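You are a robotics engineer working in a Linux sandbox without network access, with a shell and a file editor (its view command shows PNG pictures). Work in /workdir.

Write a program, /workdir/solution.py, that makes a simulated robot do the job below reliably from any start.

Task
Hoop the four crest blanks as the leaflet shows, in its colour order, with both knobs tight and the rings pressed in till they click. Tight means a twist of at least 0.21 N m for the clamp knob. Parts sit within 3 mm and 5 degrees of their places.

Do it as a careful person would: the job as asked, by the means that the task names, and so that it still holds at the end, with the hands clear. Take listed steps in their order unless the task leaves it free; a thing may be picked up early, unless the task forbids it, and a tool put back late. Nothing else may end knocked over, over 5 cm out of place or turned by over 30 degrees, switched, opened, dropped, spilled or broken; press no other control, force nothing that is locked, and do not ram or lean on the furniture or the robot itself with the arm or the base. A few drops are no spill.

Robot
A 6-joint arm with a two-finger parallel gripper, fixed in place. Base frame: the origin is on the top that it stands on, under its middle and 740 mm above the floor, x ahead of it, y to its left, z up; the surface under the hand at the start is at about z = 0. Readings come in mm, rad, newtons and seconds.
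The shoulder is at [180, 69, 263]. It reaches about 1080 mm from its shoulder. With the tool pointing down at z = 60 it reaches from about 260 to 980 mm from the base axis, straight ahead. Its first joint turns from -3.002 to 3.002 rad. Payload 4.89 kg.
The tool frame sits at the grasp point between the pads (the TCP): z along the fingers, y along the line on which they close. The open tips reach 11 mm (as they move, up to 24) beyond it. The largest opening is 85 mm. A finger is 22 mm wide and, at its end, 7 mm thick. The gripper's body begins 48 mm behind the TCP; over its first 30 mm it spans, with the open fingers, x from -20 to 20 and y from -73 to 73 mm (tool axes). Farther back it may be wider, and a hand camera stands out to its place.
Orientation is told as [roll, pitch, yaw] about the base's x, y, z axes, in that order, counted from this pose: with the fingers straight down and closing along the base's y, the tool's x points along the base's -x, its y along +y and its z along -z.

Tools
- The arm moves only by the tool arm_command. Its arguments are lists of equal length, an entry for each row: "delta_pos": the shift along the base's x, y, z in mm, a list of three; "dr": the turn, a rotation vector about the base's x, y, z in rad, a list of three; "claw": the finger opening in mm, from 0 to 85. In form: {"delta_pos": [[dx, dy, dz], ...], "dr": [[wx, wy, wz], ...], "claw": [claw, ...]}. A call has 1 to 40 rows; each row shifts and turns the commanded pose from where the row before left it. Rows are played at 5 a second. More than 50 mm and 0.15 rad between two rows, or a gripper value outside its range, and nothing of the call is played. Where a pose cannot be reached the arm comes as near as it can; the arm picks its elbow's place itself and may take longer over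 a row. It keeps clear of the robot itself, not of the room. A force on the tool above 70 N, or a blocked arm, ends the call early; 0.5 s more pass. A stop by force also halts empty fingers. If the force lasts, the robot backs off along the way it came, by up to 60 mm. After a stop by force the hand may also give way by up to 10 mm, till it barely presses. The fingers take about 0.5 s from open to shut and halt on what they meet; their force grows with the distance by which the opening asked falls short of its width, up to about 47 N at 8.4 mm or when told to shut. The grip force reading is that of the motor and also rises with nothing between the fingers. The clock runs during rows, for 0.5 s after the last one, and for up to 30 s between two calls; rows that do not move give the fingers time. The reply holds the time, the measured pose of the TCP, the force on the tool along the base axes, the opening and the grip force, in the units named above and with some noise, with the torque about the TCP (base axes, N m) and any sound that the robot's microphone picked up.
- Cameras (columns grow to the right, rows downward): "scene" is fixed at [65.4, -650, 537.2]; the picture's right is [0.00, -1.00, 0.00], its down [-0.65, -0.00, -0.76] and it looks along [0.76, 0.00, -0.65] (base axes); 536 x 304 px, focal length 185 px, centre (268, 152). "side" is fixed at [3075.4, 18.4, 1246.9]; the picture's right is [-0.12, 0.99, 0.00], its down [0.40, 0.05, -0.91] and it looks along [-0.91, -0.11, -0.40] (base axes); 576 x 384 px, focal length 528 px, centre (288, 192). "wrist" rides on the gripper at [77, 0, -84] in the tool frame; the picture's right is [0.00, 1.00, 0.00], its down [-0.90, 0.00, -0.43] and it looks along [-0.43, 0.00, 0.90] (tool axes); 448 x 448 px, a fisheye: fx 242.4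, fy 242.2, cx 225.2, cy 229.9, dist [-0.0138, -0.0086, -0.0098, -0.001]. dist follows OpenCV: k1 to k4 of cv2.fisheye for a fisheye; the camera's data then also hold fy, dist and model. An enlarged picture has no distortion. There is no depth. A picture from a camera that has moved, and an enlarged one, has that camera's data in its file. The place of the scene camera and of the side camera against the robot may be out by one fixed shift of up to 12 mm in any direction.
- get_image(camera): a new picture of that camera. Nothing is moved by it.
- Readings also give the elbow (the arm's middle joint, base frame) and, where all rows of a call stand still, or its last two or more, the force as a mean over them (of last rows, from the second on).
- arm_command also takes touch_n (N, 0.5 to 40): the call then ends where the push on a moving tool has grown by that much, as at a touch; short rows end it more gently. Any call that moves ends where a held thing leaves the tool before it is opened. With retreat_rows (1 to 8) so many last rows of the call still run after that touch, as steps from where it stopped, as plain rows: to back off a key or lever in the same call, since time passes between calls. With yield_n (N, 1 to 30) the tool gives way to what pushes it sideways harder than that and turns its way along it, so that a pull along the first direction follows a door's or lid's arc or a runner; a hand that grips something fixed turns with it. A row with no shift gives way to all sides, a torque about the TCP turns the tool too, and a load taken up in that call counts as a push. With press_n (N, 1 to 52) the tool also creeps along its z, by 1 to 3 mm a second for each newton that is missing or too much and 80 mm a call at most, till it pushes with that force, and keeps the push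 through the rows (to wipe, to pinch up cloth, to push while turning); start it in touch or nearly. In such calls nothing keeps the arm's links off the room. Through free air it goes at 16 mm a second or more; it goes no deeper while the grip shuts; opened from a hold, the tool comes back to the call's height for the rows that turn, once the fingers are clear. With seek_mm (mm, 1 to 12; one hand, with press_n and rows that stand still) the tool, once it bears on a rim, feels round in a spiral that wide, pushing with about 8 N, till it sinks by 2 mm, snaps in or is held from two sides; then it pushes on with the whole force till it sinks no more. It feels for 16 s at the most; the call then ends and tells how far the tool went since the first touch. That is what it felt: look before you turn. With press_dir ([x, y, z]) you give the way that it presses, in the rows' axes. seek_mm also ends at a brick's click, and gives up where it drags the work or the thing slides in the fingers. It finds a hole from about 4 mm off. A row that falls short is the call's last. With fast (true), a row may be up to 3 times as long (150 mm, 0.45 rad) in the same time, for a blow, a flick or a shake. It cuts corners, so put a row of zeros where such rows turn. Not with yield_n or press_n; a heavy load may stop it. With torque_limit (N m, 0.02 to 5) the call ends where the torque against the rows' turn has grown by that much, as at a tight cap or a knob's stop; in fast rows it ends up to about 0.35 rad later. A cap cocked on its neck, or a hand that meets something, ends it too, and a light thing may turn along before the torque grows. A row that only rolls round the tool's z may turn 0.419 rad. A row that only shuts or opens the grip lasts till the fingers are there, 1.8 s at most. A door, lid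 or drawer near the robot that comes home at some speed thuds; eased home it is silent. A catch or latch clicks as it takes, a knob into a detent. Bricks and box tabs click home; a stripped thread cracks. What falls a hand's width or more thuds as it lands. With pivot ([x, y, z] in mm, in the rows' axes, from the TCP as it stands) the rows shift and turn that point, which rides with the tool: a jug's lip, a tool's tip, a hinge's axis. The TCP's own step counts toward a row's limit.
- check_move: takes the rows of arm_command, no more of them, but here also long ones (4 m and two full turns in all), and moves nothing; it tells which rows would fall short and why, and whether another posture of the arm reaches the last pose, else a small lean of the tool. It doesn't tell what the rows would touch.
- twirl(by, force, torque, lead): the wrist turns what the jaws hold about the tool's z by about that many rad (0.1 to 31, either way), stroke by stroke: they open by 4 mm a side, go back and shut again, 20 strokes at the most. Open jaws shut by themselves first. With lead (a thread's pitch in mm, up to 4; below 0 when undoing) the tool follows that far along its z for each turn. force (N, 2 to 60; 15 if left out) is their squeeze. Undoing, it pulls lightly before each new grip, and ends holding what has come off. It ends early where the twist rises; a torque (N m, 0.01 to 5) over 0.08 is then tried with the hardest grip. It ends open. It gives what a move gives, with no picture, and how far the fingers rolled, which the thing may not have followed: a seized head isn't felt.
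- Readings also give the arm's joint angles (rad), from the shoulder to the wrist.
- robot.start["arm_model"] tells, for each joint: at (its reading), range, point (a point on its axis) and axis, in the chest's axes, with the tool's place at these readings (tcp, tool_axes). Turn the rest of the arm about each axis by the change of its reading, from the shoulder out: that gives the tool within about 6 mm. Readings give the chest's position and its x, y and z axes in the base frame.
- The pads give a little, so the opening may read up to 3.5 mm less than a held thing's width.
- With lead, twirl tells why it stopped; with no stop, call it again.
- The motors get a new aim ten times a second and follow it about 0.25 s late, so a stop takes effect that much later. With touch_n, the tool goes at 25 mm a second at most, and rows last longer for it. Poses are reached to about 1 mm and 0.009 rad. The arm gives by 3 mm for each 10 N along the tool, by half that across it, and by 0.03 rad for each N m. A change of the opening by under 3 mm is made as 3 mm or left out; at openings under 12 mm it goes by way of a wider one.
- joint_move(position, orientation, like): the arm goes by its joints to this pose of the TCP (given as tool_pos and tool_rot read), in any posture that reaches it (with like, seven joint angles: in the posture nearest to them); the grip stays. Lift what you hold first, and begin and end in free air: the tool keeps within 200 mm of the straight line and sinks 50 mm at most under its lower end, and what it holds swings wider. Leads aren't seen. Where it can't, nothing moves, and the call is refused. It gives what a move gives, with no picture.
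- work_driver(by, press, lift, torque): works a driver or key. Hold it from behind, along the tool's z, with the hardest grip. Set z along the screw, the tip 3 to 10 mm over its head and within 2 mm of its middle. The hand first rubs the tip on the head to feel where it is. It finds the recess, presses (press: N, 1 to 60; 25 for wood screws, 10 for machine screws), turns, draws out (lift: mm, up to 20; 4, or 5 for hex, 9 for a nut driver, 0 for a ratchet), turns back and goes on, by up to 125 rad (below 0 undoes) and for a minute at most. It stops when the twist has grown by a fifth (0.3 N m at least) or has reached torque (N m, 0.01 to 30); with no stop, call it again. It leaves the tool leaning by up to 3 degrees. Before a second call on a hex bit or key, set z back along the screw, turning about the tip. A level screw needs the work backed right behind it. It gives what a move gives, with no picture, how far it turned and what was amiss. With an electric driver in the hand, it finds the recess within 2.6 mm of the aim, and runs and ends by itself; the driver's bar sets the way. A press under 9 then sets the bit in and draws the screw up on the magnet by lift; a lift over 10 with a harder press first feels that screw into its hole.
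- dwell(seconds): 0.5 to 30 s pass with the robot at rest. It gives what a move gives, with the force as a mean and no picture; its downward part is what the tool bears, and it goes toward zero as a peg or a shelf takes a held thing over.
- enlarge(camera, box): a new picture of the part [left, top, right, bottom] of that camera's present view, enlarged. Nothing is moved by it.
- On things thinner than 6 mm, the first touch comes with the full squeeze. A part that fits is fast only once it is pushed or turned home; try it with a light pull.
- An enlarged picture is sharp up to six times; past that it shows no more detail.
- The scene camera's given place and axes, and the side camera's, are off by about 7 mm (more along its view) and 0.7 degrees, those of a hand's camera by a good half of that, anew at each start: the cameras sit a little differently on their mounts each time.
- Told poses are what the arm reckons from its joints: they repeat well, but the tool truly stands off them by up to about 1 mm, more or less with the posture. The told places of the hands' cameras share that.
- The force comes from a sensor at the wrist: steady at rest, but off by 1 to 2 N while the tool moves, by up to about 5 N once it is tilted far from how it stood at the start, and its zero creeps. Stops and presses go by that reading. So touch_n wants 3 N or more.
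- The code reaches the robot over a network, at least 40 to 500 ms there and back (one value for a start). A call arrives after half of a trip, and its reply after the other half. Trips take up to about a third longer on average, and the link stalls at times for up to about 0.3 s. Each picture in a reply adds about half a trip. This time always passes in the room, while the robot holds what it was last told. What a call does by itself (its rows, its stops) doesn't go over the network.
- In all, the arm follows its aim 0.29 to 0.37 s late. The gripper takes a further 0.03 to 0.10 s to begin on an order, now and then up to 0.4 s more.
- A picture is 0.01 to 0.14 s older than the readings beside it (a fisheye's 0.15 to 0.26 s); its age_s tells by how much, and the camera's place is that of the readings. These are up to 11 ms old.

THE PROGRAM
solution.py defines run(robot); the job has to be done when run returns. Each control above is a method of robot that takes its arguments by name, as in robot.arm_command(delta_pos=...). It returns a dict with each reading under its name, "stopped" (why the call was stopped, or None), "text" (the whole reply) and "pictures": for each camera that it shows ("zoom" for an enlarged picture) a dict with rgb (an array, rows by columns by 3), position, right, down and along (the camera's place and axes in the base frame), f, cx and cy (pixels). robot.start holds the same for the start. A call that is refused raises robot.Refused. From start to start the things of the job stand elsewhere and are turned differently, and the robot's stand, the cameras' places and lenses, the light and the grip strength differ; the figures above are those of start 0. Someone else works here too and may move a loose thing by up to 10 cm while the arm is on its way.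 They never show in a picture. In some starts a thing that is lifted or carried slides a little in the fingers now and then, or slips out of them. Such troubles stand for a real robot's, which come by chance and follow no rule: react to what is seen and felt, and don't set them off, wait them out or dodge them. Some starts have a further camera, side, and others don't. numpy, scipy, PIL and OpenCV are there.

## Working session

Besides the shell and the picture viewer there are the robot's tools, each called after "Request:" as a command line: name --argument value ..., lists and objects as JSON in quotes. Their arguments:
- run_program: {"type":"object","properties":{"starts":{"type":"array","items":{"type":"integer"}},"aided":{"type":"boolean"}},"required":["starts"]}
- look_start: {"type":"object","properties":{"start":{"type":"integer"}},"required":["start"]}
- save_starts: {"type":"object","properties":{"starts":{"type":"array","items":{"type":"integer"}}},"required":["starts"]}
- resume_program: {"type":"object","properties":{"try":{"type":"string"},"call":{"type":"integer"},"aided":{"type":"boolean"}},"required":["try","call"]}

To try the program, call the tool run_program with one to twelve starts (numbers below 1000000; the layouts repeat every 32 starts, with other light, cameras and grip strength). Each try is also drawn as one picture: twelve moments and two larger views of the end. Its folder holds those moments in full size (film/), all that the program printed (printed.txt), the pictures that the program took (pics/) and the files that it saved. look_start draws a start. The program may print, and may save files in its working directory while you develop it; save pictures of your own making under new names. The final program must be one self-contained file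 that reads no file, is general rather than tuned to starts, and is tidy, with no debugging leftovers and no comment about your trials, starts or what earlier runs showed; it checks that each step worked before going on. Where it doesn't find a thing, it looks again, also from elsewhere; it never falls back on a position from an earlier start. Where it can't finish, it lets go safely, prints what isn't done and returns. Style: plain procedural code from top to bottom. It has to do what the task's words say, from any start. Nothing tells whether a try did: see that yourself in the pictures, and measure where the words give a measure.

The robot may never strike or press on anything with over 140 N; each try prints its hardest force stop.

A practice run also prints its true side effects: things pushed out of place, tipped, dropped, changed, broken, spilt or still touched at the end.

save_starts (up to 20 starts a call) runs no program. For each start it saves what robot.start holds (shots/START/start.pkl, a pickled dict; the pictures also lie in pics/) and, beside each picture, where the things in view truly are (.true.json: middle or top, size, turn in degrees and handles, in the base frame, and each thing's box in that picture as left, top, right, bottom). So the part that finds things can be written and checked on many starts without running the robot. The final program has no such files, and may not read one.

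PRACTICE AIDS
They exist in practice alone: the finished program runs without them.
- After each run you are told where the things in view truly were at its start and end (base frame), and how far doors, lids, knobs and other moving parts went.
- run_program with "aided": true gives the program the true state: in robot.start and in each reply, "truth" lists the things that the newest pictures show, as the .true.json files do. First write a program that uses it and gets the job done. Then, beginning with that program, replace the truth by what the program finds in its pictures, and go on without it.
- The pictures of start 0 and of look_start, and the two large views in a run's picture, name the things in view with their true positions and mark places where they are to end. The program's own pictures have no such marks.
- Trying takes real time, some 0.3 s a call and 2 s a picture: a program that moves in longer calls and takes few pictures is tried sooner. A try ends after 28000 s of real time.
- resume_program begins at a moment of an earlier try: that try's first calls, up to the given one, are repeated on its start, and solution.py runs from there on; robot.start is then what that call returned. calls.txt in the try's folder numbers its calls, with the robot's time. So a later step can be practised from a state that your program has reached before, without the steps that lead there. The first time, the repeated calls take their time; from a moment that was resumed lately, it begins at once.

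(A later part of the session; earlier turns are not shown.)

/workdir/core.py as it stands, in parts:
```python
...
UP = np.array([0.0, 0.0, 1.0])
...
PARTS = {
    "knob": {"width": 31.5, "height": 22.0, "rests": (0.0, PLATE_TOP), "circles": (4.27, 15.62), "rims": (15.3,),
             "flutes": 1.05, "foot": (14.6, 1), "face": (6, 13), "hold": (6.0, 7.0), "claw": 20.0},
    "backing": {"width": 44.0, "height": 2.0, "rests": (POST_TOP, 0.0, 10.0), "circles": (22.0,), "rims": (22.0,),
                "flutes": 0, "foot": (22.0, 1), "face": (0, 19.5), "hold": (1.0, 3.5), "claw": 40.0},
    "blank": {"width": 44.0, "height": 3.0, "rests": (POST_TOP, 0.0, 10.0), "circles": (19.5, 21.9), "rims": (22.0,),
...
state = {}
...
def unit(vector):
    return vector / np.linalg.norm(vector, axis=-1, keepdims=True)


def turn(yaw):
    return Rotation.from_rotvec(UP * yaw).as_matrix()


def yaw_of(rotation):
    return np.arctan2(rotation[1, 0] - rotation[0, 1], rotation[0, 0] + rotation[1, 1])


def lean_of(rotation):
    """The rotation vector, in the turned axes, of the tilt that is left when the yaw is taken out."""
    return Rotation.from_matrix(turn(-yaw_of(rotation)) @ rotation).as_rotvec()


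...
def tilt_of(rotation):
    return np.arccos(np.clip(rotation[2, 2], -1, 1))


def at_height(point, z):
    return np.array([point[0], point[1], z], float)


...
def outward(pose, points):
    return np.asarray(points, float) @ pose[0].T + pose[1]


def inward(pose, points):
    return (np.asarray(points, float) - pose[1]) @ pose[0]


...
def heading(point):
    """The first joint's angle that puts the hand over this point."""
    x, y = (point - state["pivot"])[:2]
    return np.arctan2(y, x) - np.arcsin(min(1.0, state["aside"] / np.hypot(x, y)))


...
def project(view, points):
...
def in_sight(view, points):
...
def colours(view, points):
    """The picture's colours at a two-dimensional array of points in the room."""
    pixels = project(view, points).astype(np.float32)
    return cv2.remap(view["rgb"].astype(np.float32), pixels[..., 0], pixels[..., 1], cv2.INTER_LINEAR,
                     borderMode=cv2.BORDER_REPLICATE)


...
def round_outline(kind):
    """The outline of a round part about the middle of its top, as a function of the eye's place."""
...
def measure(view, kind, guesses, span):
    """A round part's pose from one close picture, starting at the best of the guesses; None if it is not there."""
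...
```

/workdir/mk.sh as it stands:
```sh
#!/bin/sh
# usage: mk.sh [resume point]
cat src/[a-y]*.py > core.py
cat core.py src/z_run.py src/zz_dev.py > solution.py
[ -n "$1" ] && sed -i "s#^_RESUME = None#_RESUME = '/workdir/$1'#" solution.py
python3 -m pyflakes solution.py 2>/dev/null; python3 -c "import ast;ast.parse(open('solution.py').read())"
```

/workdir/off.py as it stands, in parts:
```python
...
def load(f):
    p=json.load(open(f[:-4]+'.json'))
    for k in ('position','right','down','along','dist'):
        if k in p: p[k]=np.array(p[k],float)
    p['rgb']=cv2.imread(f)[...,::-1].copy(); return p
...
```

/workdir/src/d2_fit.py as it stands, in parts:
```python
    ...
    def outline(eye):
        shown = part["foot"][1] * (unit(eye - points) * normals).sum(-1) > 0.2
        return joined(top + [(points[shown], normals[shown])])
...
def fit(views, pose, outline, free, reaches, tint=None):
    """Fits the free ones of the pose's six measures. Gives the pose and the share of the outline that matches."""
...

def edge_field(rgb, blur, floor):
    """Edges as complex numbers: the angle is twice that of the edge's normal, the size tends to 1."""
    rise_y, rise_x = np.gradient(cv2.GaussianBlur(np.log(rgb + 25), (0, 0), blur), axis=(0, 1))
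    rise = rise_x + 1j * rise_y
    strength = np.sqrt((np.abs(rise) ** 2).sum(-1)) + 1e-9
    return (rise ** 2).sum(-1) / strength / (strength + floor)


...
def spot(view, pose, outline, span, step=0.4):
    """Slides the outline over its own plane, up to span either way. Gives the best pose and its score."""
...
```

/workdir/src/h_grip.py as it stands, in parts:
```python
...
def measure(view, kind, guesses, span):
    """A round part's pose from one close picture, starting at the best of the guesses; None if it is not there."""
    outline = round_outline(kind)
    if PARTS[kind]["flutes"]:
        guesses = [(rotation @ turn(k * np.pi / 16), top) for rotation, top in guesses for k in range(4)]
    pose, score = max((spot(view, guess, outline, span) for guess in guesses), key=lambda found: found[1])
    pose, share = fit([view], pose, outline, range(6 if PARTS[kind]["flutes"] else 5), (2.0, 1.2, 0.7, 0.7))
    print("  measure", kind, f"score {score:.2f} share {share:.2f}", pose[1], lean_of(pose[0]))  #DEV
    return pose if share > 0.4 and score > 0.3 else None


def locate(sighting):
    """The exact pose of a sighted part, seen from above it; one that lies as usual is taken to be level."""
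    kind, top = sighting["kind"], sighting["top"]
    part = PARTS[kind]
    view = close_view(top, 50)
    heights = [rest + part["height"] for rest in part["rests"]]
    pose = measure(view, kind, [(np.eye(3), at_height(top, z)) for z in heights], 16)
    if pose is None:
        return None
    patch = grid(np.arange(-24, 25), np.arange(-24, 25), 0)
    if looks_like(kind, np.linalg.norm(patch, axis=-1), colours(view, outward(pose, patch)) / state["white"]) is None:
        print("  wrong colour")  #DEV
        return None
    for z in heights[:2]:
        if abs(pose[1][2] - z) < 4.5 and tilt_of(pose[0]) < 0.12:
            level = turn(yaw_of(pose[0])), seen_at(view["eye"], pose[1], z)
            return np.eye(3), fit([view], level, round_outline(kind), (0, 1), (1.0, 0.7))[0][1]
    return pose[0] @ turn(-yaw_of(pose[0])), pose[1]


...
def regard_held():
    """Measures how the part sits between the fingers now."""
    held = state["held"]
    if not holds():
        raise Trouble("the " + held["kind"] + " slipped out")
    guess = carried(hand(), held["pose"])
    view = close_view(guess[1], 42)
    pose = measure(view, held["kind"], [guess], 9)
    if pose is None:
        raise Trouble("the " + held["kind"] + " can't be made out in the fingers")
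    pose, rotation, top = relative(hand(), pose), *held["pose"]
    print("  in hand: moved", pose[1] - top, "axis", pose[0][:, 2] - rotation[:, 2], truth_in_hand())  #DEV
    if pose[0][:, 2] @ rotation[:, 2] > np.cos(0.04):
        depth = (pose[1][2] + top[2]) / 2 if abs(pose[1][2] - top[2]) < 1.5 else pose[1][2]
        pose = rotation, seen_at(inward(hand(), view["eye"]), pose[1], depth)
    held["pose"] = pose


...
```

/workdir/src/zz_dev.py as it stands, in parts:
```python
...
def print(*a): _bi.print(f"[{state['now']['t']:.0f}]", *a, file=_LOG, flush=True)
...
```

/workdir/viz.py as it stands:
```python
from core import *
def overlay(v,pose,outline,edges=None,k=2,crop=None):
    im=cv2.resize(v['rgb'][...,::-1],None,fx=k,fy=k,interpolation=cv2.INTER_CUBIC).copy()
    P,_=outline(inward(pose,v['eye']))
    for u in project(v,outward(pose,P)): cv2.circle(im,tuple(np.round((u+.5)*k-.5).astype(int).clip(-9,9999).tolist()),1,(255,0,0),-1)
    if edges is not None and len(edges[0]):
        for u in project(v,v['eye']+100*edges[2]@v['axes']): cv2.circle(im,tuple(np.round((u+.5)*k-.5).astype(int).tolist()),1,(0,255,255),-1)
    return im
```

View /workdir/v/a.png

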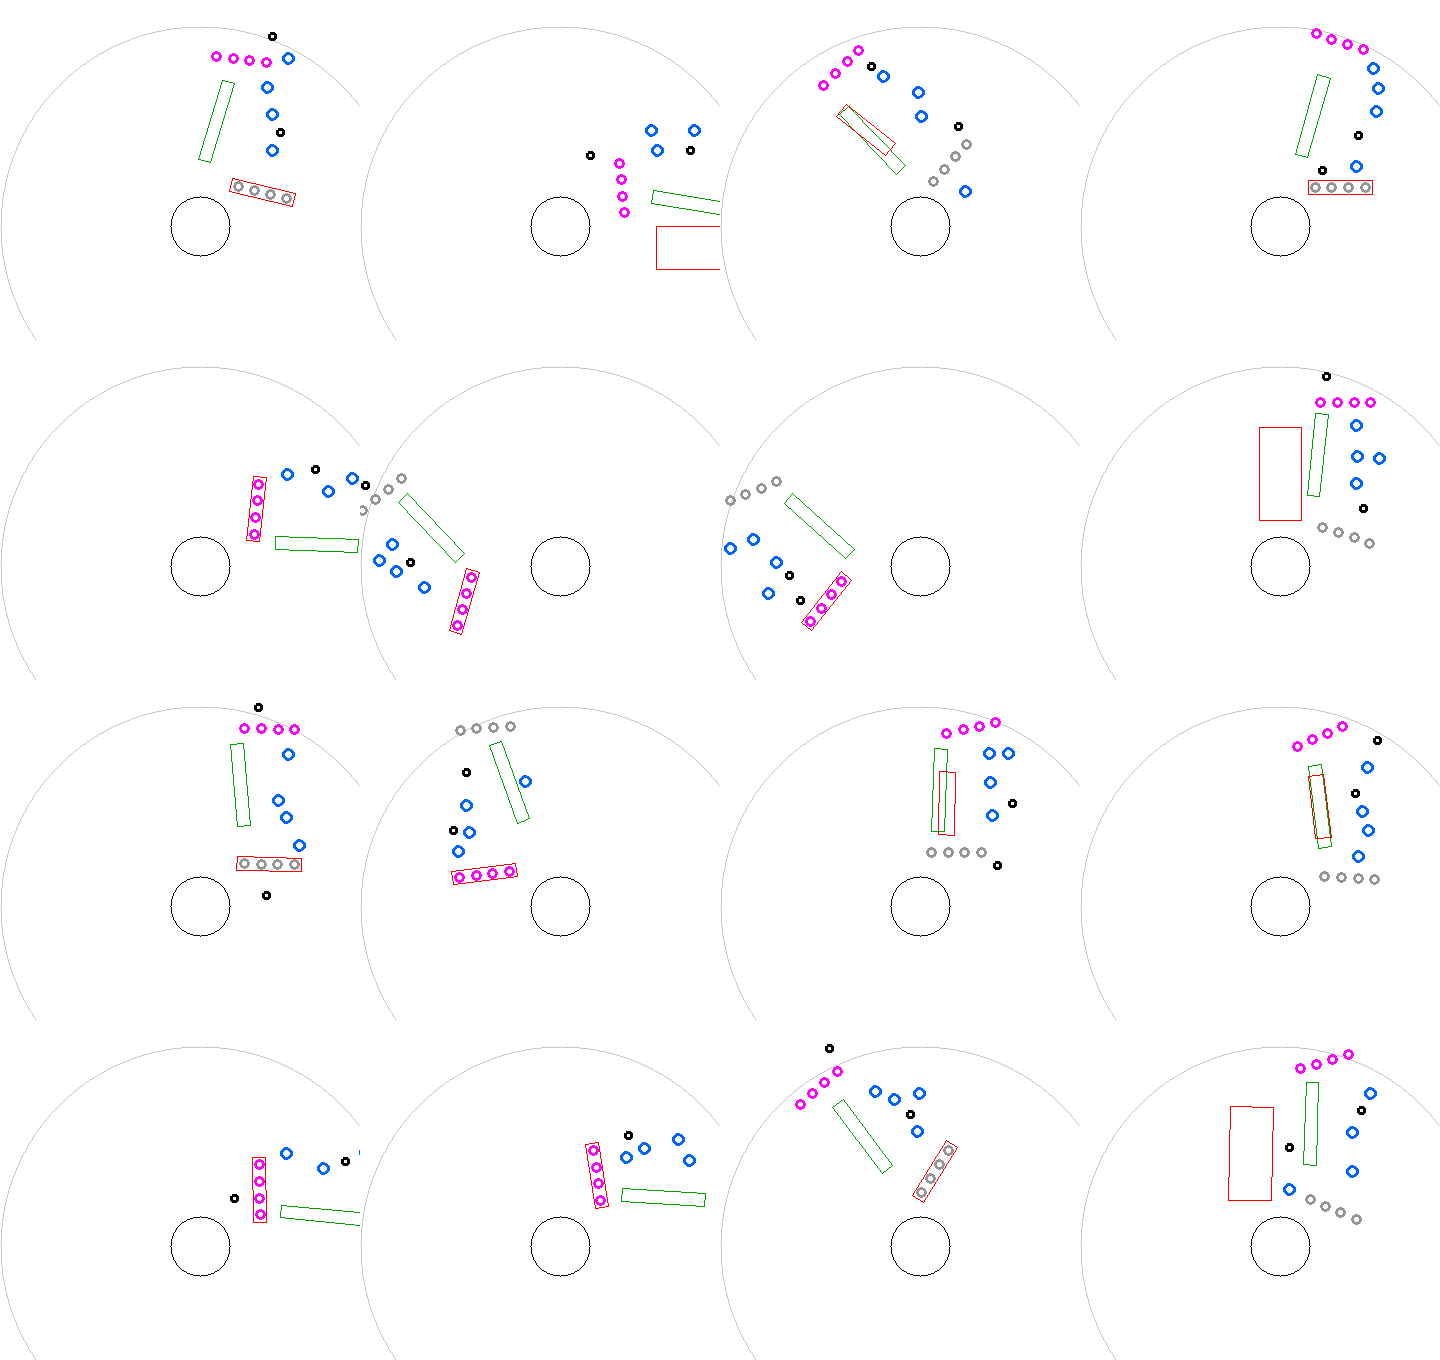

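```bash
cd /workdir; cat > t16.py <<'E'
import pickle,sys,re,numpy as np
from core import *
np.set_printoptions(suppress=True,precision=1,linewidth=200)
def links(position,rotation):
    W=position+242*rotation[:,2]; h=heading(W); out,n=turn(h)[:,0],turn(h)[:,1]
    a=unit(np.cross(n,rotation[:,2])); w2=W-100*a; w1=w2-127*n
    sh=at_height(state['pivot'],state['shoulder'])+7*n
    u,f=state['links']; d=w1-sh; L=np.linalg.norm(d); x=(u*u-f*f+L*L)/2/L
    el=sh+unit(d)*x+np.cross(unit(d),n)*np.sqrt(max(0,u*u-x*x))
    return dict(fore=(el,w1,38),w1=(w1-20*n,w2-7*n,40),w2=(w2-10*a,W+10*a,40),w3=(W+20*rotation[:,2],position+100*rotation[:,2],40),upper=(sh+131*n,el+131*n,50))
def dist(L,P):
    x,y,z=inward(L,P).T
    A=np.array([[0,0],[153,265],[193,0.]]); q=np.stack([y,z],1); best=np.full(len(q),1e9); ins=np.ones(len(q),bool)
    for a,b in ((A[0],A[1]),(A[1],A[2])):
        t=np.clip((q-a)@(b-a)/((b-a)@(b-a)),0,1); best=np.minimum(best,np.linalg.norm(q-a-t[:,None]*(b-a),axis=1)); ins&=np.cross(b-a,q-a)<0
    dx=np.maximum(np.abs(x)-210,0)
    return np.where(ins,np.where(dx>0,dx,-best),np.hypot(best,dx))
def clear(L,p,R):
    return min((dist(L,np.linspace(a,b,30)).min()-r,k) for k,(a,b,r) in links(p,R).items())
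if __name__=='__main__':
  for run in sys.argv[1:]:
    d=pickle.load(open(f'runs/{run}/dump.pkl','rb')); state.update(d['state']); L=state['leaflet']
    T=[t for v in [dict(truth=d['truth0'])]+d['views'] for t in (v['truth'] or []) if t['name']=='hooping leaflet']
    print('==',run,'est',outward(L,[0,96.5,0]),np.degrees(yaw_of(L[0])).round(1),'truth',T and (T[0]['centre'],T[0]['yaw'],T[-1]['centre']),'in plate',inward(state['plate'],L[1]),np.degrees(yaw_of(state['plate'][0].T@L[0])).round(1),'pivot',inward(state['plate'],state['pivot']))
    res=[]
    for l in open(f'runs/{run}/calls.log'):
        m=re.search(r'> (\[.*?\]) (\[.*?\])',l)
        if m:
            p,r=eval(m.group(1)),eval(m.group(2)); c,k=clear(L,np.array(p),Rotation.from_euler('xyz',r).as_matrix())
            res.append((round(c,1),k,int(l.split()[0]),'LEANT' if 'leant' in l else ''))
    print(*[f"{c}:{k}:{n}{t}" for c,k,n,t in sorted(res)[:9]], [r for r in res if r[3]])
E
python3 t16.py 020_start37 020_start38 020_start32 020_start33 020_start39 020_start41 019_start2 019_start3 019_start4 018_start11 2>&1 | grep -v Deprec
```

```text
  t=np.clip((q-a)@(b-a)/((b-a)@(b-a)),0,1); best=np.minimum(best,np.linalg.norm(q-a-t[:,None]*(b-a),axis=1)); ins&=np.cross(b-a,q-a)<0
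== 020_start37 est [334.5 395.7   0. ] -129.2 truth ([335.0, 394.0, 133.0], -130.0, [335.0, 394.0, 133.0]) in plate [ 42.8 185.3   0. ] 5.9 pivot [506.7 367.3   0. ]
-15.0:w1:203 -14.6:w1:202LEANT -0.2:w1:201 7.0:w1:204 14.8:w1:199 45.2:w1:35 45.2:w1:36 47.8:w1:153 48.1:w1:152 [(np.float64(-14.6), 'w1', 202, 'LEANT')]
== 020_start38 est [467.1 440.4   0. ] -136.8 truth [] in plate [-94.3 247.7   0. ] -1.8 pivot [508.1 367.    0. ]
-2.5:w1:38 -2.4:w1:37LEANT 9.7:w1:36LEANT 14.9:w1:39 25.1:w1:168 26.8:w1:169 35.0:w1:167 41.2:w1:170 44.3:w1:165 [(np.float64(9.7), 'w1', 36, 'LEANT'), (np.float64(-2.4), 'w1', 37, 'LEANT')]
== 020_start32 est [482.6 123.8   0. ] 1.2 truth [] in plate [-64.6 252.4   0. ] 1.2 pivot [-489.2  225.4    0. ]
65.9:upper:96 66.0:upper:97 67.0:upper:95 67.5:upper:93 67.9:upper:98 71.5:upper:289 72.7:upper:292 75.5:upper:100 75.6:upper:92 []
== 020_start33 est [ -40.5 -643.6   -0. ] 89.8 truth [] in plate [-93.3 267.5  -0. ] -0.1 pivot [550.6 264.1   0. ]
68.3:w1:203 68.4:w1:204 70.1:w1:37 70.2:w1:38 78.5:w1:202 81.1:w1:36 82.5:w1:205 83.8:w1:39 86.8:w1:200 []
== 020_start39 est [475.8  -0.5  -0. ] -0.9 truth [] in plate [-25.3 178.4  -0. ] -0.8 pivot [-439.7  275.1    0. ]
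2.6:upper:91 2.9:upper:92 6.6:upper:90 10.6:upper:88 10.9:upper:93 15.3:upper:240 15.4:upper:241 17.8:upper:87 17.8:upper:239 []
== 020_start41 est [663.5 -22.2   0. ] 176.5 truth ([662.0, -21.0, 133.0], 177.0, [662.0, -21.0, 133.0]) in plate [-119.3  251.4    0. ] -3.6 pivot [490.2 324.5   0. ]
27.6:w1:313 27.8:w1:314 37.5:w1:312 50.2:w1:315 51.3:w1:310 84.6:w1:37 84.7:w1:38 95.2:w1:36 98.0:w1:39 []
== 019_start2 est [318.9 318.7   0. ] 46.5 truth [] in plate [  2.4 228.8   0. ] 1.5 pivot [-408.4  282.9    0. ]
19.4:upper:434 19.4:upper:435 21.1:upper:433 21.9:upper:436 22.3:upper:431 24.4:upper:474 24.4:upper:475 26.7:upper:473 27.6:upper:476 []
== 019_start3 est [662.5  96.2   0. ] -0.2 truth [] in plate [112.9 274.3   0. ] -0.2 pivot [-489.2  274.5    0. ]
121.5:upper:355 121.6:upper:356 126.0:upper:354 128.0:upper:357 128.7:upper:352 143.5:upper:313 143.5:upper:314 146.4:upper:359 147.1:upper:312 []
== 019_start4 est [  -2.3 -678.2   -0. ] 86.2 truth ([-2.0, -676.0, 133.0], 87.0, [-2.0, -676.0, 133.0]) in plate [-134.8  232.4   -0. ] -3.9 pivot [549.8 265.1   0. ]
25.4:w1:61 25.5:w1:62 34.6:w1:36 34.7:w1:35 35.4:w1:60 44.3:w1:34 48.0:w1:37 48.2:w1:58 49.1:w1:63 []
== 018_start11 est [472.1  31.4  -0. ] -12.2 truth [] in plate [-47.6 212.2  -0. ] -12.2 pivot [-439.2  275.1    0. ]
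44.3:w2:292 44.4:w2:293 45.7:upper:256 45.7:upper:257 47.3:upper:255 48.1:upper:258 48.7:upper:253 53.2:upper:311 53.2:upper:312 []
```

```bash
cd /workdir; awk '/STEP backing 1/,/STEP blank 2/' runs/020_start32/log.txt | grep -v stock | cut -c1-160; grep -n -B3 -A3 "no ring where" runs/020_start38/log.txt | cut -c1-200
```

```text
[516] STEP backing 1 132
[523]   measure backing score 0.87 share 0.91 [ 239.54 -171.99   20.43] [ 0.  0. -0.]
[523]   take backing [ 239.47 -171.78   21.  ] swing -0.0 lean [ 0.   0.2 -0. ]
[537]   measure backing score 0.70 share 0.75 [ 448.13 -225.39   50.3 ] [-0.    0.01  0.  ]
[537]   in hand: moved [-0.5  -0.73 -0.72] axis [-0.    0.01 -0.  ] TRUTH backing disc [-0.77 -0.34 -0.06] tilt 1
[539]   settled: off [-0.5   0.28]
[541]   tilted: off [-0.11  0.11]
[543]   lowered: off [0.29 0.51] underside 26.79
[545]   measure backing score 0.71 share 0.83 [ 448.34 -225.48   50.44] [-0.02  0.    0.  ]
[545]   in hand: moved [ 0.17  0.1  -0.75] axis [-0.02  0.   -0.  ] TRUTH backing disc [-0.48  0.59  0.71] tilt 1
[547]   settled: off [ 0.06 -0.61]
[549]   tilted: off [-0.65 -0.45]
[551]   lowered: off [-0.45 -0.55] underside 25.76
[553]   measure backing score 0.70 share 0.75 [ 449.05 -224.43   50.57] [0. 0. 0.]
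[553]   in hand: moved [ 0.59  0.06 -0.18] axis [0. 0. 0.] TRUTH backing disc [0.25 0.49 1.22] tilt 1
[555]   settled: off [-0.07  0.75]
[557]   tilted: off [-0.01 -0.3 ]
[559]   lowered: off [-0.01 -0.46] underside 27.18
[561]   measure backing score 0.72 share 0.80 [ 448.9  -224.91   50.93] [-0.    0.01  0.  ]
[561]   in hand: moved [-0.    0.09  0.36] axis [-0.  0. -0.] TRUTH backing disc [-0.12  0.    1.43] tilt 2
[564]   settled: off [ 0.67 -0.61]
[566]   tilted: off [-0.53  0.08]
[568]   lowered: off [-0.43 -0.83] underside 25.86
[570]   measure backing score 0.70 share 0.81 [ 448.29 -224.38   50.74] [ 0.  0. -0.]
[570]   in hand: moved [ 0.04  0.22 -0.38] axis [-0.  0. -0.] TRUTH backing disc [-0.49  0.6   0.79] tilt 1
[574]   settled: off [-0.43 -0.11]
[576]   tilted: off [ 0.81 -0.21]
[578]   lowered: off [ 0.71 -0.31] underside 26.44
[580]   measure backing score 0.72 share 0.82 [ 448.17 -225.16   50.76] [-0.01  0.   -0.  ]
[580]   in hand: moved [-0.06 -0.68 -0.31] axis [-0.    0.01 -0.  ] TRUTH backing disc [-0.48 -0.52  0.87] tilt 1
[582]   settled: off [-0.19  0.22]
[584]   tilted: off [-0.04  0.12]
[587]   lowered: off [ 0.26 -0.08] underside 20.83
[598]   height 19.179002116969173
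[599] STEP backing 2 185
[606]   measure backing score 0.88 share 0.86 [ 222.37 -244.68   20.49] [0.01 0.   0.  ]
[606]   take backing [ 222.33 -244.33   21.  ] swing 0.0 lean [ 0.  0. -0.]
[620]   measure backing score 0.59 share 0.81 [ 516.28 -225.07   48.5 ] [ 0.  0. -0.]
[620]   in hand: moved [ 0.02 -0.31 -0.9 ] axis [ 0.01 -0.    0.  ] TRUTH backing disc [-0.26 -0.24  0.6 ] tilt 0
[624]   settled: off [ 0.32 -0.32]
[625]   tilted: off [0.31 0.04]
[629]   lowered: off [0.41 0.04] underside 19.95
[639]   height 19.179002116969173
[641] STEP backing 3 207
[648]   measure backing score 0.86 share 0.84 [ 205.04 -318.11   20.21] [0.01 0.   0.  ]
[648]   take backing [ 205.03 -317.54   21.  ] swing 0.0 lean [0. 0. 0.]
[662]   measure backing score 0.63 share 0.84 [ 584.26 -224.39   48.28] [ 0. -0. -0.]
[662]   in hand: moved [ 0.13 -0.23 -0.42] axis [ 0. -0. -0.] TRUTH backing disc [-0.13  0.15  0.3 ] tilt 0
[664]   settled: off [-0.33  0.35]
[665]   tilted: off [-0.15  0.14]
[669]   lowered: off [ 0.05 -0.02] underside 20.31
[679]   height 19.279002116969167
[681] STEP backing 4 228
[686]   measure backing score 0.86 share 0.82 [ 188.48 -391.17   20.56] [0.01 0.   0.  ]
[686]   take backing [ 188.47 -390.79   21.  ] swing 0.0 lean [0. 0. 0.]
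[699]   measure backing score 0.65 share 0.84 [ 652.16 -224.92   48.64] [-0.    0.02  0.  ]
[699]   in hand: moved [-0.39 -0.56 -0.76] axis [ 0.    0.02 -0.  ] TRUTH backing disc [-0.55 -0.64  0.6 ] tilt 1
[701]   settled: off [0.12 0.09]
[703]   tilted: off [ 0.05 -0.03]
[706]   lowered: off [-0.35 -0.03] underside 19.82
[716]   height 19.37900211696917
[718] STEP blank 1 247
[724]   measure blank score 0.68 share 0.75 [ 816.82 -149.28   21.44] [ 0.02  0.03 -0.  ]
[724]   take blank [ 816.35 -149.05   22.  ] swing -0.0 lean [0. 0. 0.]
[737]   measure blank score 0.62 share 0.62 [ 445.   -224.18   54.49] [0.   0.07 0.  ]
[737]   in hand: moved [-3.78  0.21  4.19] axis [ 0.07  0.03 -0.  ] TRUTH crest blank [ 0.21 -0.64  0.2 ] tilt 0
[744]   settled: off [-0.15 -0.84]
[745]   tilted: off [0.82 0.08]
[747]   lowered: off [0.86 0.88] underside 33.23
[750]   measure blank score 0.56 share 0.58 [ 447.9  -224.69   55.37] [-0.04  0.01  0.  ]
[750]   in hand: moved [-0.26  0.19  0.95] axis [-0.    0.01 -0.  ] TRUTH crest blank [ 4.47 -0.12 -4.28] tilt 4
[756] TROUBLE lay_disc ('blank', 0) the hand did not get to [ 452. -225.   45.]
[811]   measure blank score 0.66 share 0.78 [ 816.29 -149.41   21.49] [ 0.    0.03 -0.  ]
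[811]   take blank [ 815.87 -149.45   22.  ] swing 0.45 lean [0. 0. 0.]
[825]   measure blank score 0.65 share 0.66 [ 448.65 -225.07   50.02] [-0.01 -0.04 -0.  ]
[825]   in hand: moved [ 0.58 -0.31 -0.47] axis [-0.04  0.02 -0.  ] TRUTH crest blank [ 0.94 -0.24  0.01] tilt 1
[828]   settled: off [ 0.42 -0.3 ]
[830]   tilted: off [ 0.15 -0.27]
[833]   lowered: off [ 0.25 -0.13] underside 21.27
[843]   height 21.97900211696917
[844] STEP blank 2 313
123-[754]   pressed 38.07147418356175 [-5.3, -4.8, 20.6] snap
124-[756] STEP ring 2 309
125-[761]   measure ring score 0.12 share 0.00 [ 99.94 635.27  38.45] [-0.1  -0.38  0.  ]
126:[761] TROUBLE set_ring (1,) no ring where one was seen
127-[778] stock knob [285. 731.  34.]0.66 [ 49. 494.  34.]0.60
128-[778] stock backing [-61. 688.   2.]0.42 [ 82. 701.   2.]0.30
129-[778] stock blank [134. 596.  22.]0.80 [182. 644.  22.]0.79 [ 86. 545.  22.]0.78 [228. 690.  22.]0.68 [-179.  496.   22.]0.42 [388. 784.  22.]0.40 [445. 640.  13.]0.40 [418. 721.  13.]0.37 [365. 8
```

```bash
cd /workdir; awk '$1>=250 && $1<=268' runs/020_start32/calls.log | cut -c1-190; cat > t17.py <<'E'
import pickle,sys,numpy as np
from core import *
import viz
np.set_printoptions(suppress=True,precision=2,linewidth=200)
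d=pickle.load(open('runs/020_start32/dump.pkl','rb')); state.update(d['state'])
V=[v for v in d['views'] if 250<v['call']<268]
print([v['call'] for v in V])
v=V[1]
o=round_outline('blank')
bad=(Rotation.from_rotvec([0,.07,0]).as_matrix(),np.array([445,-224.18,54.49]))
good=(np.eye(3),np.array([449,-224.6,50.4]))
ims=[viz.overlay(v,bad,o),viz.overlay(v,good,o)]
cv2.imwrite('v/a.png',np.hstack(ims))
E
python3 t17.py
```

```text
250 723.7 arm_c  [-0.0, 15.0, 0.0] 54.0 > [815.6, -150.6, 74.4] [0.005, -0.004, -0.368] F [-0.02, -0.49, -0.11] Tz 0.0 w 53.6 0.1 
251 enlarge {'camera': 'wrist', 'box': [149, 169, 303, 324]} 
252 726.0 arm_c  [0.8, 0.9, -17.0] 54.0 > [816.0, -149.3, 57.9] [0.005, -0.004, -0.368] F [0.35, -0.25, 0.56] Tz 0.02 w 53.6 0.1 
253 728.5 arm_c {'touch_n': 4} [0.0, 0.0, -20.0] 54.0 > [816.2, -149.4, 37.7] [0.005, -0.004, -0.368] F [-0.1, -0.6, 0.6] Tz 0.02 w 53.6 0.0 
254 730.3 arm_c  [0.0, 0.0, 0.0] 40.0 > [816.3, -149.4, 37.9] [0.005, -0.004, -0.368] F [-0.09, -0.34, 0.82] Tz 0.01 w 43.6 18.2 
255 731.9 arm_c  [0.0, 0.0, 28.5] 40.0 > [816.7, -149.3, 66.6] [0.005, -0.004, -0.368] F [-0.1, -0.1, -0.37] Tz -0.02 w 43.6 18.1 
256 check_move {} every row is in reach
257 733.8 arm_c  [0.0, -15.9, -0.0] 40.0 > [816.0, -165.1, 66.2] [0.005, -0.004, -0.368] F [0.12, 0.14, 0.02] Tz 0.0 w 43.6 17.9 
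258 737.0 arm_c  [-367.8, -60.1, 0.0] 40.0 > [448.9, -224.7, 66.2] [0.005, -0.002, 0.002] F [-0.22, -0.34, 0.3] Tz 0.01 w 43.6 17.7 
259 enlarge {'camera': 'wrist', 'box': [146, 201, 307, 362]} 
260 739.1 arm_c  [3.0, -0.1, -20.6] 40.0 > [451.3, -226.2, 48.0] [0.005, -0.075, 0.003] F [-1.51, -0.67, 6.25] Tz 0.07 w 43.6 18.1 
261 740.7 arm_c  [0.3, 1.0, -2.0] 40.0 > [451.3, -226.0, 48.1] [0.0, -0.07, -0.003] F [-4.12, -3.4, 11.72] Tz 0.08 w 43.6 17.8 
262 742.2 arm_c  [0.3, 0.8, -2.1] 40.0 > [451.4, -226.1, 47.9] [0.002, -0.075, 0.005] F [-5.07, -4.67, 16.41] Tz 0.07 w 43.6 18.6 
263 743.8 arm_c  [-0.0, 1.0, 0.0] 40.0 > [451.4, -226.1, 47.9] [0.002, -0.075, 0.005] F [-5.72, -5.83, 16.72] Tz 0.07 w 43.6 18.2 
264 745.4 arm_c  [0.0, 0.0, 0.0] 40.0 > [452.2, -225.5, 47.1] [0.023, -0.086, 0.004] F [-4.09, -5.56, 14.24] Tz 0.04 w 43.6 18.1 
265 746.7 arm_c {'touch_n': 3} [0.0, 0.0, -16.9] 40.0 > [452.3, -224.7, 48.2] [0.023, -0.082, 0.004] F [-1.0, -1.3, 3.3] Tz -0.01 w 43.6 18.4 stopped in row 2: the force on the tool changed 
266 check_move {} every row is in reach
267 748.6 arm_c  [-0.7, -0.6, 18.3] 40.0 > [451.8, -223.1, 65.4] [0.005, -0.071, -0.005] F [-0.07, -0.1, -0.3] Tz 0.0 w 43.6 17.9 
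268 750.2 arm_c  [-0.2, -2.2, 1.1] 40.0 > [451.3, -225.4, 66.4] [0.005, -0.072, 0.003] F [0.01, -0.09, -0.26] Tz -0.02 w 43.6 18.0 
[251, 259]
```

View /workdir/v/a.png

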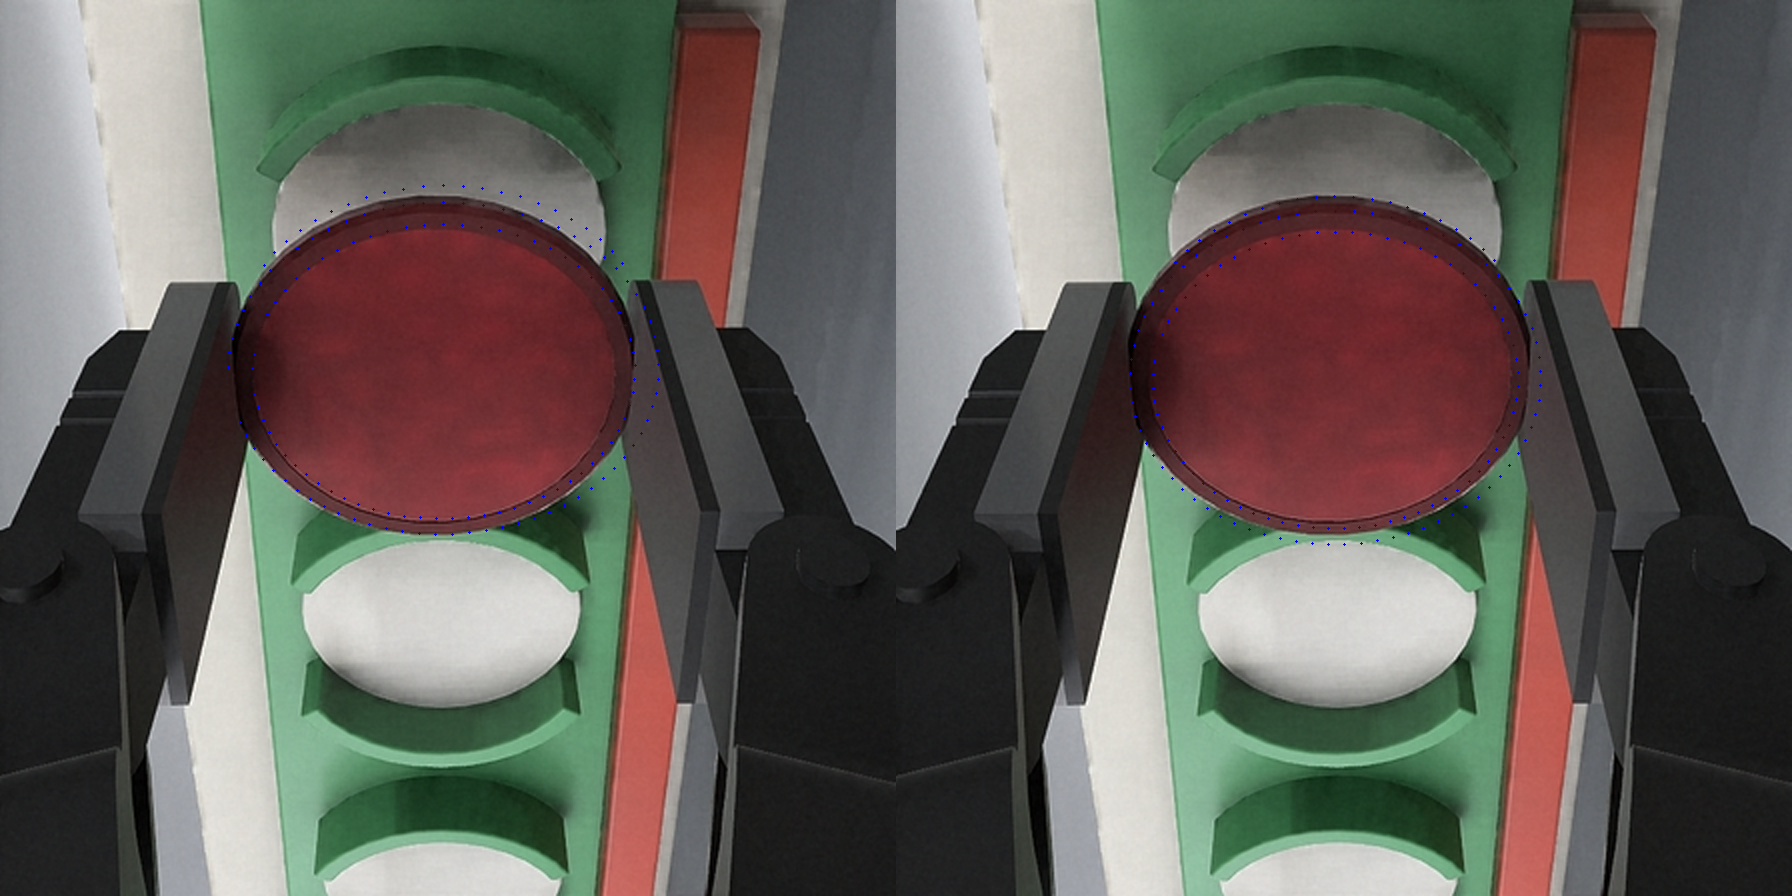

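```bash
cd /workdir; cat > ds.py <<'E'
import pickle,sys,glob,numpy as np
from core import *
K={'clamp knob':'knob','backing disc':'backing','crest blank':'blank','hoop ring':'ring'}
import os
for f in sorted(glob.glob('runs/0[12]*/dump.pkl')):
    run=f.split('/')[1]
    if run<'018' or os.path.exists(f'v/ds_{run}.pkl'): continue
    d=pickle.load(open(f,'rb')); S=[]
    for v in d['views']:
        if v.get('dist') is not None or not v['truth']: continue
        for t in v['truth']:
            k=K.get(t['name'])
            if not k or 'centre' not in t: continue
            top=np.array(t['centre'])+UP*PARTS[k]['height']/2
            if np.linalg.norm(top-v['eye'])<200 and np.linalg.norm(project(v,top)-np.array(v['rgb'].shape[1::-1])/2)<50:
                held=abs(v['opening']-PARTS[k]['width'])<2.5 and np.linalg.norm(top-v['hand'][1])<28
                if held or abs(v['opening']-PARTS[k]['width']-10)<1.5:
                    S.append(dict(run=run,view={a:b for a,b in v.items() if a!='truth'},kind=k,top=top,held=held,tilt=t['tilt'],white=d['state']['white']))
    pickle.dump(S,open(f'v/ds_{run}.pkl','wb'))
    print(run,len(S))
E
python3 ds.py; cat > t18.py <<'E'
import pickle,sys,glob,time,numpy as np,core,io,contextlib
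from core import *
np.set_printoptions(suppress=True,precision=1,linewidth=200)
core.print=lambda *a:None
kinds=sys.argv[1].split(',')
rng=np.random.default_rng(0); R={}; t0=time.time(); n=0
for f in sorted(glob.glob('v/ds_*.pkl')):
    for s in pickle.load(open(f,'rb')):
        if s['kind'] not in kinds: continue
        v=s['view']; out=[]
        for i in range(3):
            g=s['top']+(rng.normal(0,1,3) if s['held'] else np.r_[rng.normal(0,3,2),0])
            if s['held'] and i==2: g=g+[rng.uniform(-3,3),0,rng.uniform(-6,6)]
            p=measure(v,s['kind'],[(np.eye(3),g)],9 if s['held'] else 16); n+=1
            out.append(np.full(4,99.) if p is None else np.r_[(p[1]-s['top'])@turn(yaw_of(v['hand'][0])),np.degrees(tilt_of(p[0]))-s['tilt']])
        out=np.array(out); R.setdefault((s['kind'],s['held']),[]).append(out)
        if np.abs(out[:,:3]).max()>2.6 or np.ptp(out[:,:3],axis=0).max()>1.2: print(s['run'],v['call'],s['kind'],s['held'],s['tilt'],*out)
for k,o in R.items():
    o=np.array(o); f=o.reshape(-1,4); good=np.abs(f[:,:3]).max(1)<2.6
    print(k,len(o),'bad',(~good).sum(),'mean',f[good].mean(0).round(2).tolist(),'sd',f[good].std(0).round(2).tolist(),'spread',np.median(np.ptp(o,axis=1),0).round(2).tolist())
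print((time.time()-t0)/n)
E
python3 t18.py blank,backing,ring,knob
```

```text
018_start11 34
019_start2 39
019_start3 34
019_start4 52
019_start9 16
020_start32 36
020_start33 29
020_start37 29
020_start38 28
020_start39 28
020_start41 29
018_start11 169 backing True 1 [-0.  -0.4 -0.4  0.3] [-0.  -0.4 -0.4  0.3] [-5.2 -2.7  7.8  7.1]
018_start11 233 blank True 0 [-0.3 -0.3  0.2  0.9] [-0.3 -0.3  0.2  0.9] [-5.9 -0.2  9.6  4.8]
018_start11 261 blank True 1 [ 0.2 -0.4 -0.6 -0. ] [ 0.2 -0.4 -0.6 -0. ] [-5.2 -0.1  8.7  3.7]
018_start11 298 blank True 0 [-0.5 -0.3 -0.2  0.9] [-0.5 -0.3 -0.2  0.9] [-0.3 -0.1 -1.5  4.9]
019_start2 53 knob False 0 [-1.2  0.5  3.5  0.4] [-1.2  0.5  3.4  0.4] [-1.2  0.5  3.4  0.4]
019_start2 236 backing True 0 [ 1.7 -0.1 -0.3  0.6] [ 1.7 -0.1 -0.3  0.6] [ 1.  -0.3  1.3  3.9]
019_start2 479 blank True 1 [ 2.  -0.7 -0.2  0.5] [ 2.  -0.7 -0.2  0.5] [-2.7  0.5  4.8  1.8]
019_start3 149 backing True 0 [ 0.6  0.8 -1.3  0.5] [ 0.6  0.8 -1.3  0.5] [-0.6  0.9  2.7  6.3]
019_start3 212 backing True 1 [-0.   1.  -1.3 -0.2] [-0.   1.  -1.3 -0.2] [-4.2 -1.   4.8  9.3]
019_start3 269 backing True 0 [ 0.3  0.7 -1.7  0.9] [ 0.3  0.7 -1.7  0.9] [-4.2 -1.4  5.8  9.2]
019_start3 297 backing True 1 [-0.3  0.3 -1.   0.5] [-0.3  0.3 -1.   0.5] [-4.2 -0.2  2.3 18.2]
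019_start3 319 blank True 2 [-0.2  0.3 -0.9  0.4] [-2.6 -0.3  3.2  2.5] [-3.  -0.4  3.6  2.9]
019_start4 67 knob True 0 [ 3.3  1.  -1.1  1.5] [ 3.3  1.  -1.1  1.5] [ 3.3  1.  -1.1  1.5]
019_start4 98 knob True 1 [ 2.9  0.2 -1.5 -0.2] [ 2.9  0.2 -1.5 -0.3] [ 2.9  0.2 -1.5 -0.2]
019_start4 221 backing True 0 [-0.   0.5 -0.2  0.5] [-1.2  0.6  0.1  1.3] [-2.   0.8  2.9  7. ]
019_start4 227 backing True 0 [-0.   0.6 -0.1  0.3] [-1.1  0.6  0.2  1.7] [-3.5  0.9  6.6  7.8]
019_start4 261 backing True 1 [-0.3  0.8 -0.7  0. ] [-1.7  0.9 -0.2  1. ] [-1.7  0.9 -0.2  1. ]
019_start4 407 backing True 0 [-0.5  0.9 -0.2  0.3] [-0.2  0.9 -0.4  0.2] [-1.6  1.6 -1.6  7.5]
019_start4 435 backing True 0 [-1.1  0.8 -0.4  0.1] [-0.7  0.7 -0.6  0.2] [-3.8  1.5  3.   4.1]
019_start4 572 blank True 1 [-0.3  0.8 -0.4 -0.3] [-4.2 -0.1  5.2  2.9] [ 0.2  0.5 -2.1  2.9]
019_start9 74 knob False 29 [99. 99. 99. 99.] [  0.3   5.3   0.6 -13.2] [99. 99. 99. 99.]
019_start9 117 knob False 0 [-1.8  1.3  4.3  1.5] [-1.1  1.3  2.8  2.6] [-1.1  1.3  2.8  2.6]
020_start32 169 backing True 1 [ 0.3 -0.3 -1.2 -0.6] [ 0.3 -0.3 -1.2 -0.6] [-4.1 -2.   4.   8.9]
020_start32 197 backing True 0 [ 0.1 -0.1 -1.3  0.4] [ 0.1 -0.1 -1.3  0.4] [-2.6  0.1  5.   3.2]
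020_start32 219 backing True 0 [ 0.3 -0.4 -0.7  0.2] [ 0.3 -0.4 -0.7  0.2] [-1.2 -0.7  2.6  6.7]
020_start32 303 blank True 1 [-0.3 -0.1 -0.5  1.2] [ 0.4 -0.1 -0.3  0.5] [-5.9  0.4  9.4  4.5]
020_start32 323 blank True 0 [-0.2  0.2 -1.   1.2] [ 0.2 -0.  -1.   1.3] [-4.5  0.6  7.3  4.2]
020_start33 54 knob False 0 [-2.1 -2.   3.   2.6] [-2.1 -2.   3.1  2.9] [-2.1 -2.   3.   2.8]
020_start33 61 knob True 0 [ 0.3 -0.7 -1.4  1.2] [ 0.7 -0.7 -1.8  2.1] [-0.8 -0.7 -0.2  0.6]
020_start33 87 knob False 0 [-0.1 -0.7  1.6  1.9] [-0.8 -0.7  2.9  2.5] [-0.  -0.7  1.5  1.9]
020_start33 145 backing True 1 [ 1.6 -1.3 -1.   0.4] [ 1.6 -1.3 -0.9  0.4] [-4.7  0.2  8.   4. ]
020_start33 230 blank True 1 [ 1.9 -1.8 -0.8  0. ] [ 1.9 -1.8 -0.8  0. ] [ 2.8 -1.4 -3.   2.7]
020_start33 270 blank True 0 [ 2.1 -1.3 -1.   0.4] [ 2.1 -1.3 -1.   0.5] [ 1.5 -1.6  1.   4.2]
020_start37 54 knob False 0 [-2.5  0.1  2.   3. ] [-0.1 -0.1 -0.9  0.8] [-0.1 -0.1 -0.9  0.8]
020_start37 208 backing True 0 [ 0.9 -0.3 -1.5  0.7] [ 0.9 -0.3 -1.5  0.7] [ 0.3 -0.2  0.1  3.6]
020_start37 246 blank True 0 [-1.9  0.1  2.7  4.7] [ 0.1 -0.5 -1.   0.6] [ 0.1 -0.5 -1.   0.6]
020_start38 55 knob False 0 [-0.7 -0.5  1.8  1.2] [-1.3 -0.4  2.9  2.9] [-0.7 -0.5  1.7  0.4]
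020_start38 86 knob False 0 [-1.8 -0.2  3.2  2.6] [-1.7 -0.2  3.1  2.4] [-1.7 -0.2  3.1  2.5]
020_start38 215 blank True 2 [ 0.4 -0.3 -0.2 -0.2] [ 0.4 -0.3 -0.2 -0.2] [-0.2 -0.3  2.   2.2]
020_start38 256 blank True 1 [ 0.1 -0.6 -0.3 -0. ] [ 0.1 -0.6 -0.3 -0. ] [ 0.4 -0.4 -1.7  3.3]
020_start39 220 blank True 1 [-0.2 -0.1 -0.4 -0. ] [-0.2 -0.1 -0.4 -0. ] [-3.7  0.6  5.2  3.1]
('knob', False) 24 bad 17 mean [-0.59, -0.02, 1.17, 1.17] sd [0.76, 0.81, 0.77, 0.66] spread [0.02, 0.0, 0.03, 0.07]
('knob', np.True_) 24 bad 6 mean [0.73, -0.14, -0.71, 0.62] sd [0.87, 0.56, 0.62, 0.45] spread [0.02, 0.0, 0.02, 0.04]
('backing', False) 64 bad 0 mean [0.14, 0.26, -0.4, 0.96] sd [0.69, 1.05, 0.32, 0.51] spread [0.0, 0.0, 0.0, 0.0]
('backing', np.True_) 71 bad 11 mean [0.16, 0.21, -0.72, 0.66] sd [0.83, 0.72, 0.64, 1.02] spread [0.01, 0.0, 0.01, 0.01]
('blank', False) 41 bad 0 mean [0.3, -0.21, -1.13, 1.29] sd [0.61, 0.56, 0.31, 0.28] spread [0.0, 0.0, 0.0, 0.0]
('blank', np.True_) 49 bad 11 mean [0.36, -0.17, -0.56, 0.53] sd [0.77, 0.64, 0.54, 1.12] spread [0.01, 0.0, 0.01, 0.03]
('ring', False) 42 bad 0 mean [0.37, -0.08, -0.36, 0.19] sd [0.49, 0.75, 0.31, 0.12] spread [0.0, 0.0, 0.0, 0.0]
('ring', np.True_) 39 bad 0 mean [0.53, -0.16, -0.54, 0.28] sd [0.68, 0.77, 0.33, 0.18] spread [0.0, 0.0, 0.0, 0.0]
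0.030169770991510365
```

```bash
cd /workdir; python3 - <<'E'
p='src/d2_fit.py'; s=open(p).read()
s=s.replace('''def edge_field(rgb, blur, floor):''','''def contrast(view, pose, outline):
    """How sharply the colour changes right across the outline, from 0 to 1."""
    points, normals = outline(inward(pose, view["eye"]))
    across = outward(pose, points[:, None] + normals[:, None] * np.array([[-0.35], [0.35]]))
    inner, outer = np.moveaxis(np.log(colours(view, across) + 25), 1, 0)
    change = np.linalg.norm(outer - inner, axis=-1)[in_sight(view, across).all(1)]
    return (change / (change + 0.15)).sum() / (len(change) + 1)


def edge_field(rgb, blur, floor):''')
open(p,'w').write(s)
p='src/h_grip.py'; s=open(p).read()
old=s[s.index("    pose, score = max((spot("):s.index("def locate(")]
new='''    spots = sorted((spot(view, guess, outline, span) for guess in guesses), key=lambda found: -found[1])
    free = range(6 if PARTS[kind]["flutes"] else 5)
    fits = [fit([view], pose, outline, free, (2.0, 1.2, 0.7, 0.7)) for pose, _ in spots[:6]]
    pose, share = max(fits, key=lambda found: contrast(view, found[0], outline))
    print("  measure", kind, f"score {spots[0][1]:.2f} share {share:.2f} contrast {contrast(view, pose, outline):.2f}", pose[1], lean_of(pose[0]))  #DEV
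    return pose if share > 0.4 and spots[0][1] > 0.3 else None


'''
s=s.replace(old,new)
s=s.replace('''    pose = measure(view, held["kind"], [guess], 9)
''','''    pose = measure(view, held["kind"], [(guess[0], guess[1] + UP * slid) for slid in (0, -2.5, 2.5, -5, 5, 8)], 9)
''')
open(p,'w').write(s)
E
./mk.sh; sed -i "s/p=measure(v,s\['kind'\],\[(np.eye(3),g)\],9 if s\['held'\] else 16)/p=measure(v,s['kind'],[(np.eye(3),g+UP*z) for z in ((0,-2.5,2.5,-5,5,-8) if s['held'] else (0,-9,9))],9 if s['held'] else 16)/" t18.py; python3 t18.py blank,backing,ring,knob
```

```text
018_start11 52 knob False 0 [-2.2 -1.   5.4  4.9] [-2.2 -1.   5.3  4.7] [-2.  -1.   5.   4.7]
019_start2 53 knob False 0 [-1.4  0.6  3.6  0.5] [-1.3  0.6  3.6  0.5] [-1.3  0.6  3.6  0.5]
019_start2 72 knob False 0 [-0.2  0.7  1.7  1.6] [-1.3  0.6  3.2  1.6] [-0.2  0.7  1.8  1.7]
019_start2 114 knob True 0 [ 2.5 -0.7 -1.1  1. ] [ 2.5 -0.7 -1.2  1.1] [ 2.6 -0.7 -1.3  1.5]
019_start4 67 knob True 0 [ 3.3  1.  -1.1  1.5] [ 3.3  1.  -1.1  1.5] [ 3.3  1.  -1.1  1.5]
019_start4 98 knob True 1 [ 2.9  0.2 -1.5 -0.2] [ 2.9  0.2 -1.5 -0.3] [ 2.9  0.2 -1.5 -0.2]
019_start4 255 backing True 1 [-1.6  1.1  0.5  0.8] [-0.4  1.   0.1 -0.1] [-0.4  1.   0.1 -0. ]
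019_start4 323 backing True 0 [ 0.2  1.2 -0.7  0.2] [-1.1  1.3 -0.3  1.4] [-1.1  1.3 -0.3  1.4]
019_start9 52 knob False 0 [-0.9  0.7  3.1  2.1] [-0.9  0.8  3.1  2. ] [-0.9  0.8  3.1  2. ]
019_start9 74 knob False 29 [  1.    6.4   1.5 -16.2] [  0.3   5.3   0.6 -13.2] [  0.3   5.3   0.7 -13.6]
019_start9 117 knob False 0 [-1.8  1.3  4.3  1.5] [-1.8  1.2  4.2  0.5] [-1.7  1.3  4.1  1.4]
020_start32 57 knob False 0 [-0.5 -1.3  1.7  1.7] [-1.4 -1.3  3.2  3.4] [-1.4 -1.3  3.3  3.4]
020_start33 54 knob False 0 [-2.  -2.   2.9  2.7] [-2.  -2.   2.9  2.7] [-2.1 -2.   3.   2.8]
020_start33 87 knob False 0 [-0.1 -0.7  1.6  2.1] [-0.8 -0.7  2.9  2.5] [-0.1 -0.7  1.5  1.9]
020_start38 55 knob False 0 [-1.8 -0.5  3.3  2.1] [-1.8 -0.5  3.3  2.1] [-1.8 -0.5  3.3  2.1]
020_start38 86 knob False 0 [-1.8 -0.2  3.2  2.6] [-1.7 -0.2  3.1  2.4] [-1.7 -0.2  3.1  2.4]
('knob', False) 24 bad 28 mean [-0.7, 0.05, 1.09, 1.34] sd [0.78, 0.8, 0.99, 0.71] spread [0.08, 0.01, 0.12, 0.11]
('knob', np.True_) 24 bad 7 mean [0.82, -0.13, -0.84, 0.62] sd [0.85, 0.56, 0.69, 0.57] spread [0.01, 0.0, 0.01, 0.03]
('backing', False) 64 bad 0 mean [0.14, 0.26, -0.4, 0.96] sd [0.69, 1.05, 0.32, 0.51] spread [0.0, 0.0, 0.0, 0.0]
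('backing', np.True_) 71 bad 0 mean [0.24, 0.2, -0.79, 0.47] sd [0.75, 0.71, 0.54, 0.66] spread [0.01, 0.0, 0.01, 0.01]
('blank', False) 41 bad 0 mean [0.3, -0.21, -1.13, 1.29] sd [0.61, 0.56, 0.31, 0.28] spread [0.0, 0.0, 0.0, 0.0]
('blank', np.True_) 49 bad 0 mean [0.4, -0.18, -0.54, 0.28] sd [0.76, 0.64, 0.42, 0.57] spread [0.0, 0.0, 0.0, 0.0]
('ring', False) 42 bad 0 mean [0.37, -0.08, -0.36, 0.19] sd [0.49, 0.75, 0.31, 0.12] spread [0.0, 0.0, 0.0, 0.0]
('ring', np.True_) 39 bad 0 mean [0.53, -0.16, -0.54, 0.28] sd [0.67, 0.77, 0.33, 0.18] spread [0.0, 0.0, 0.0, 0.0]
0.16298653625948056
```

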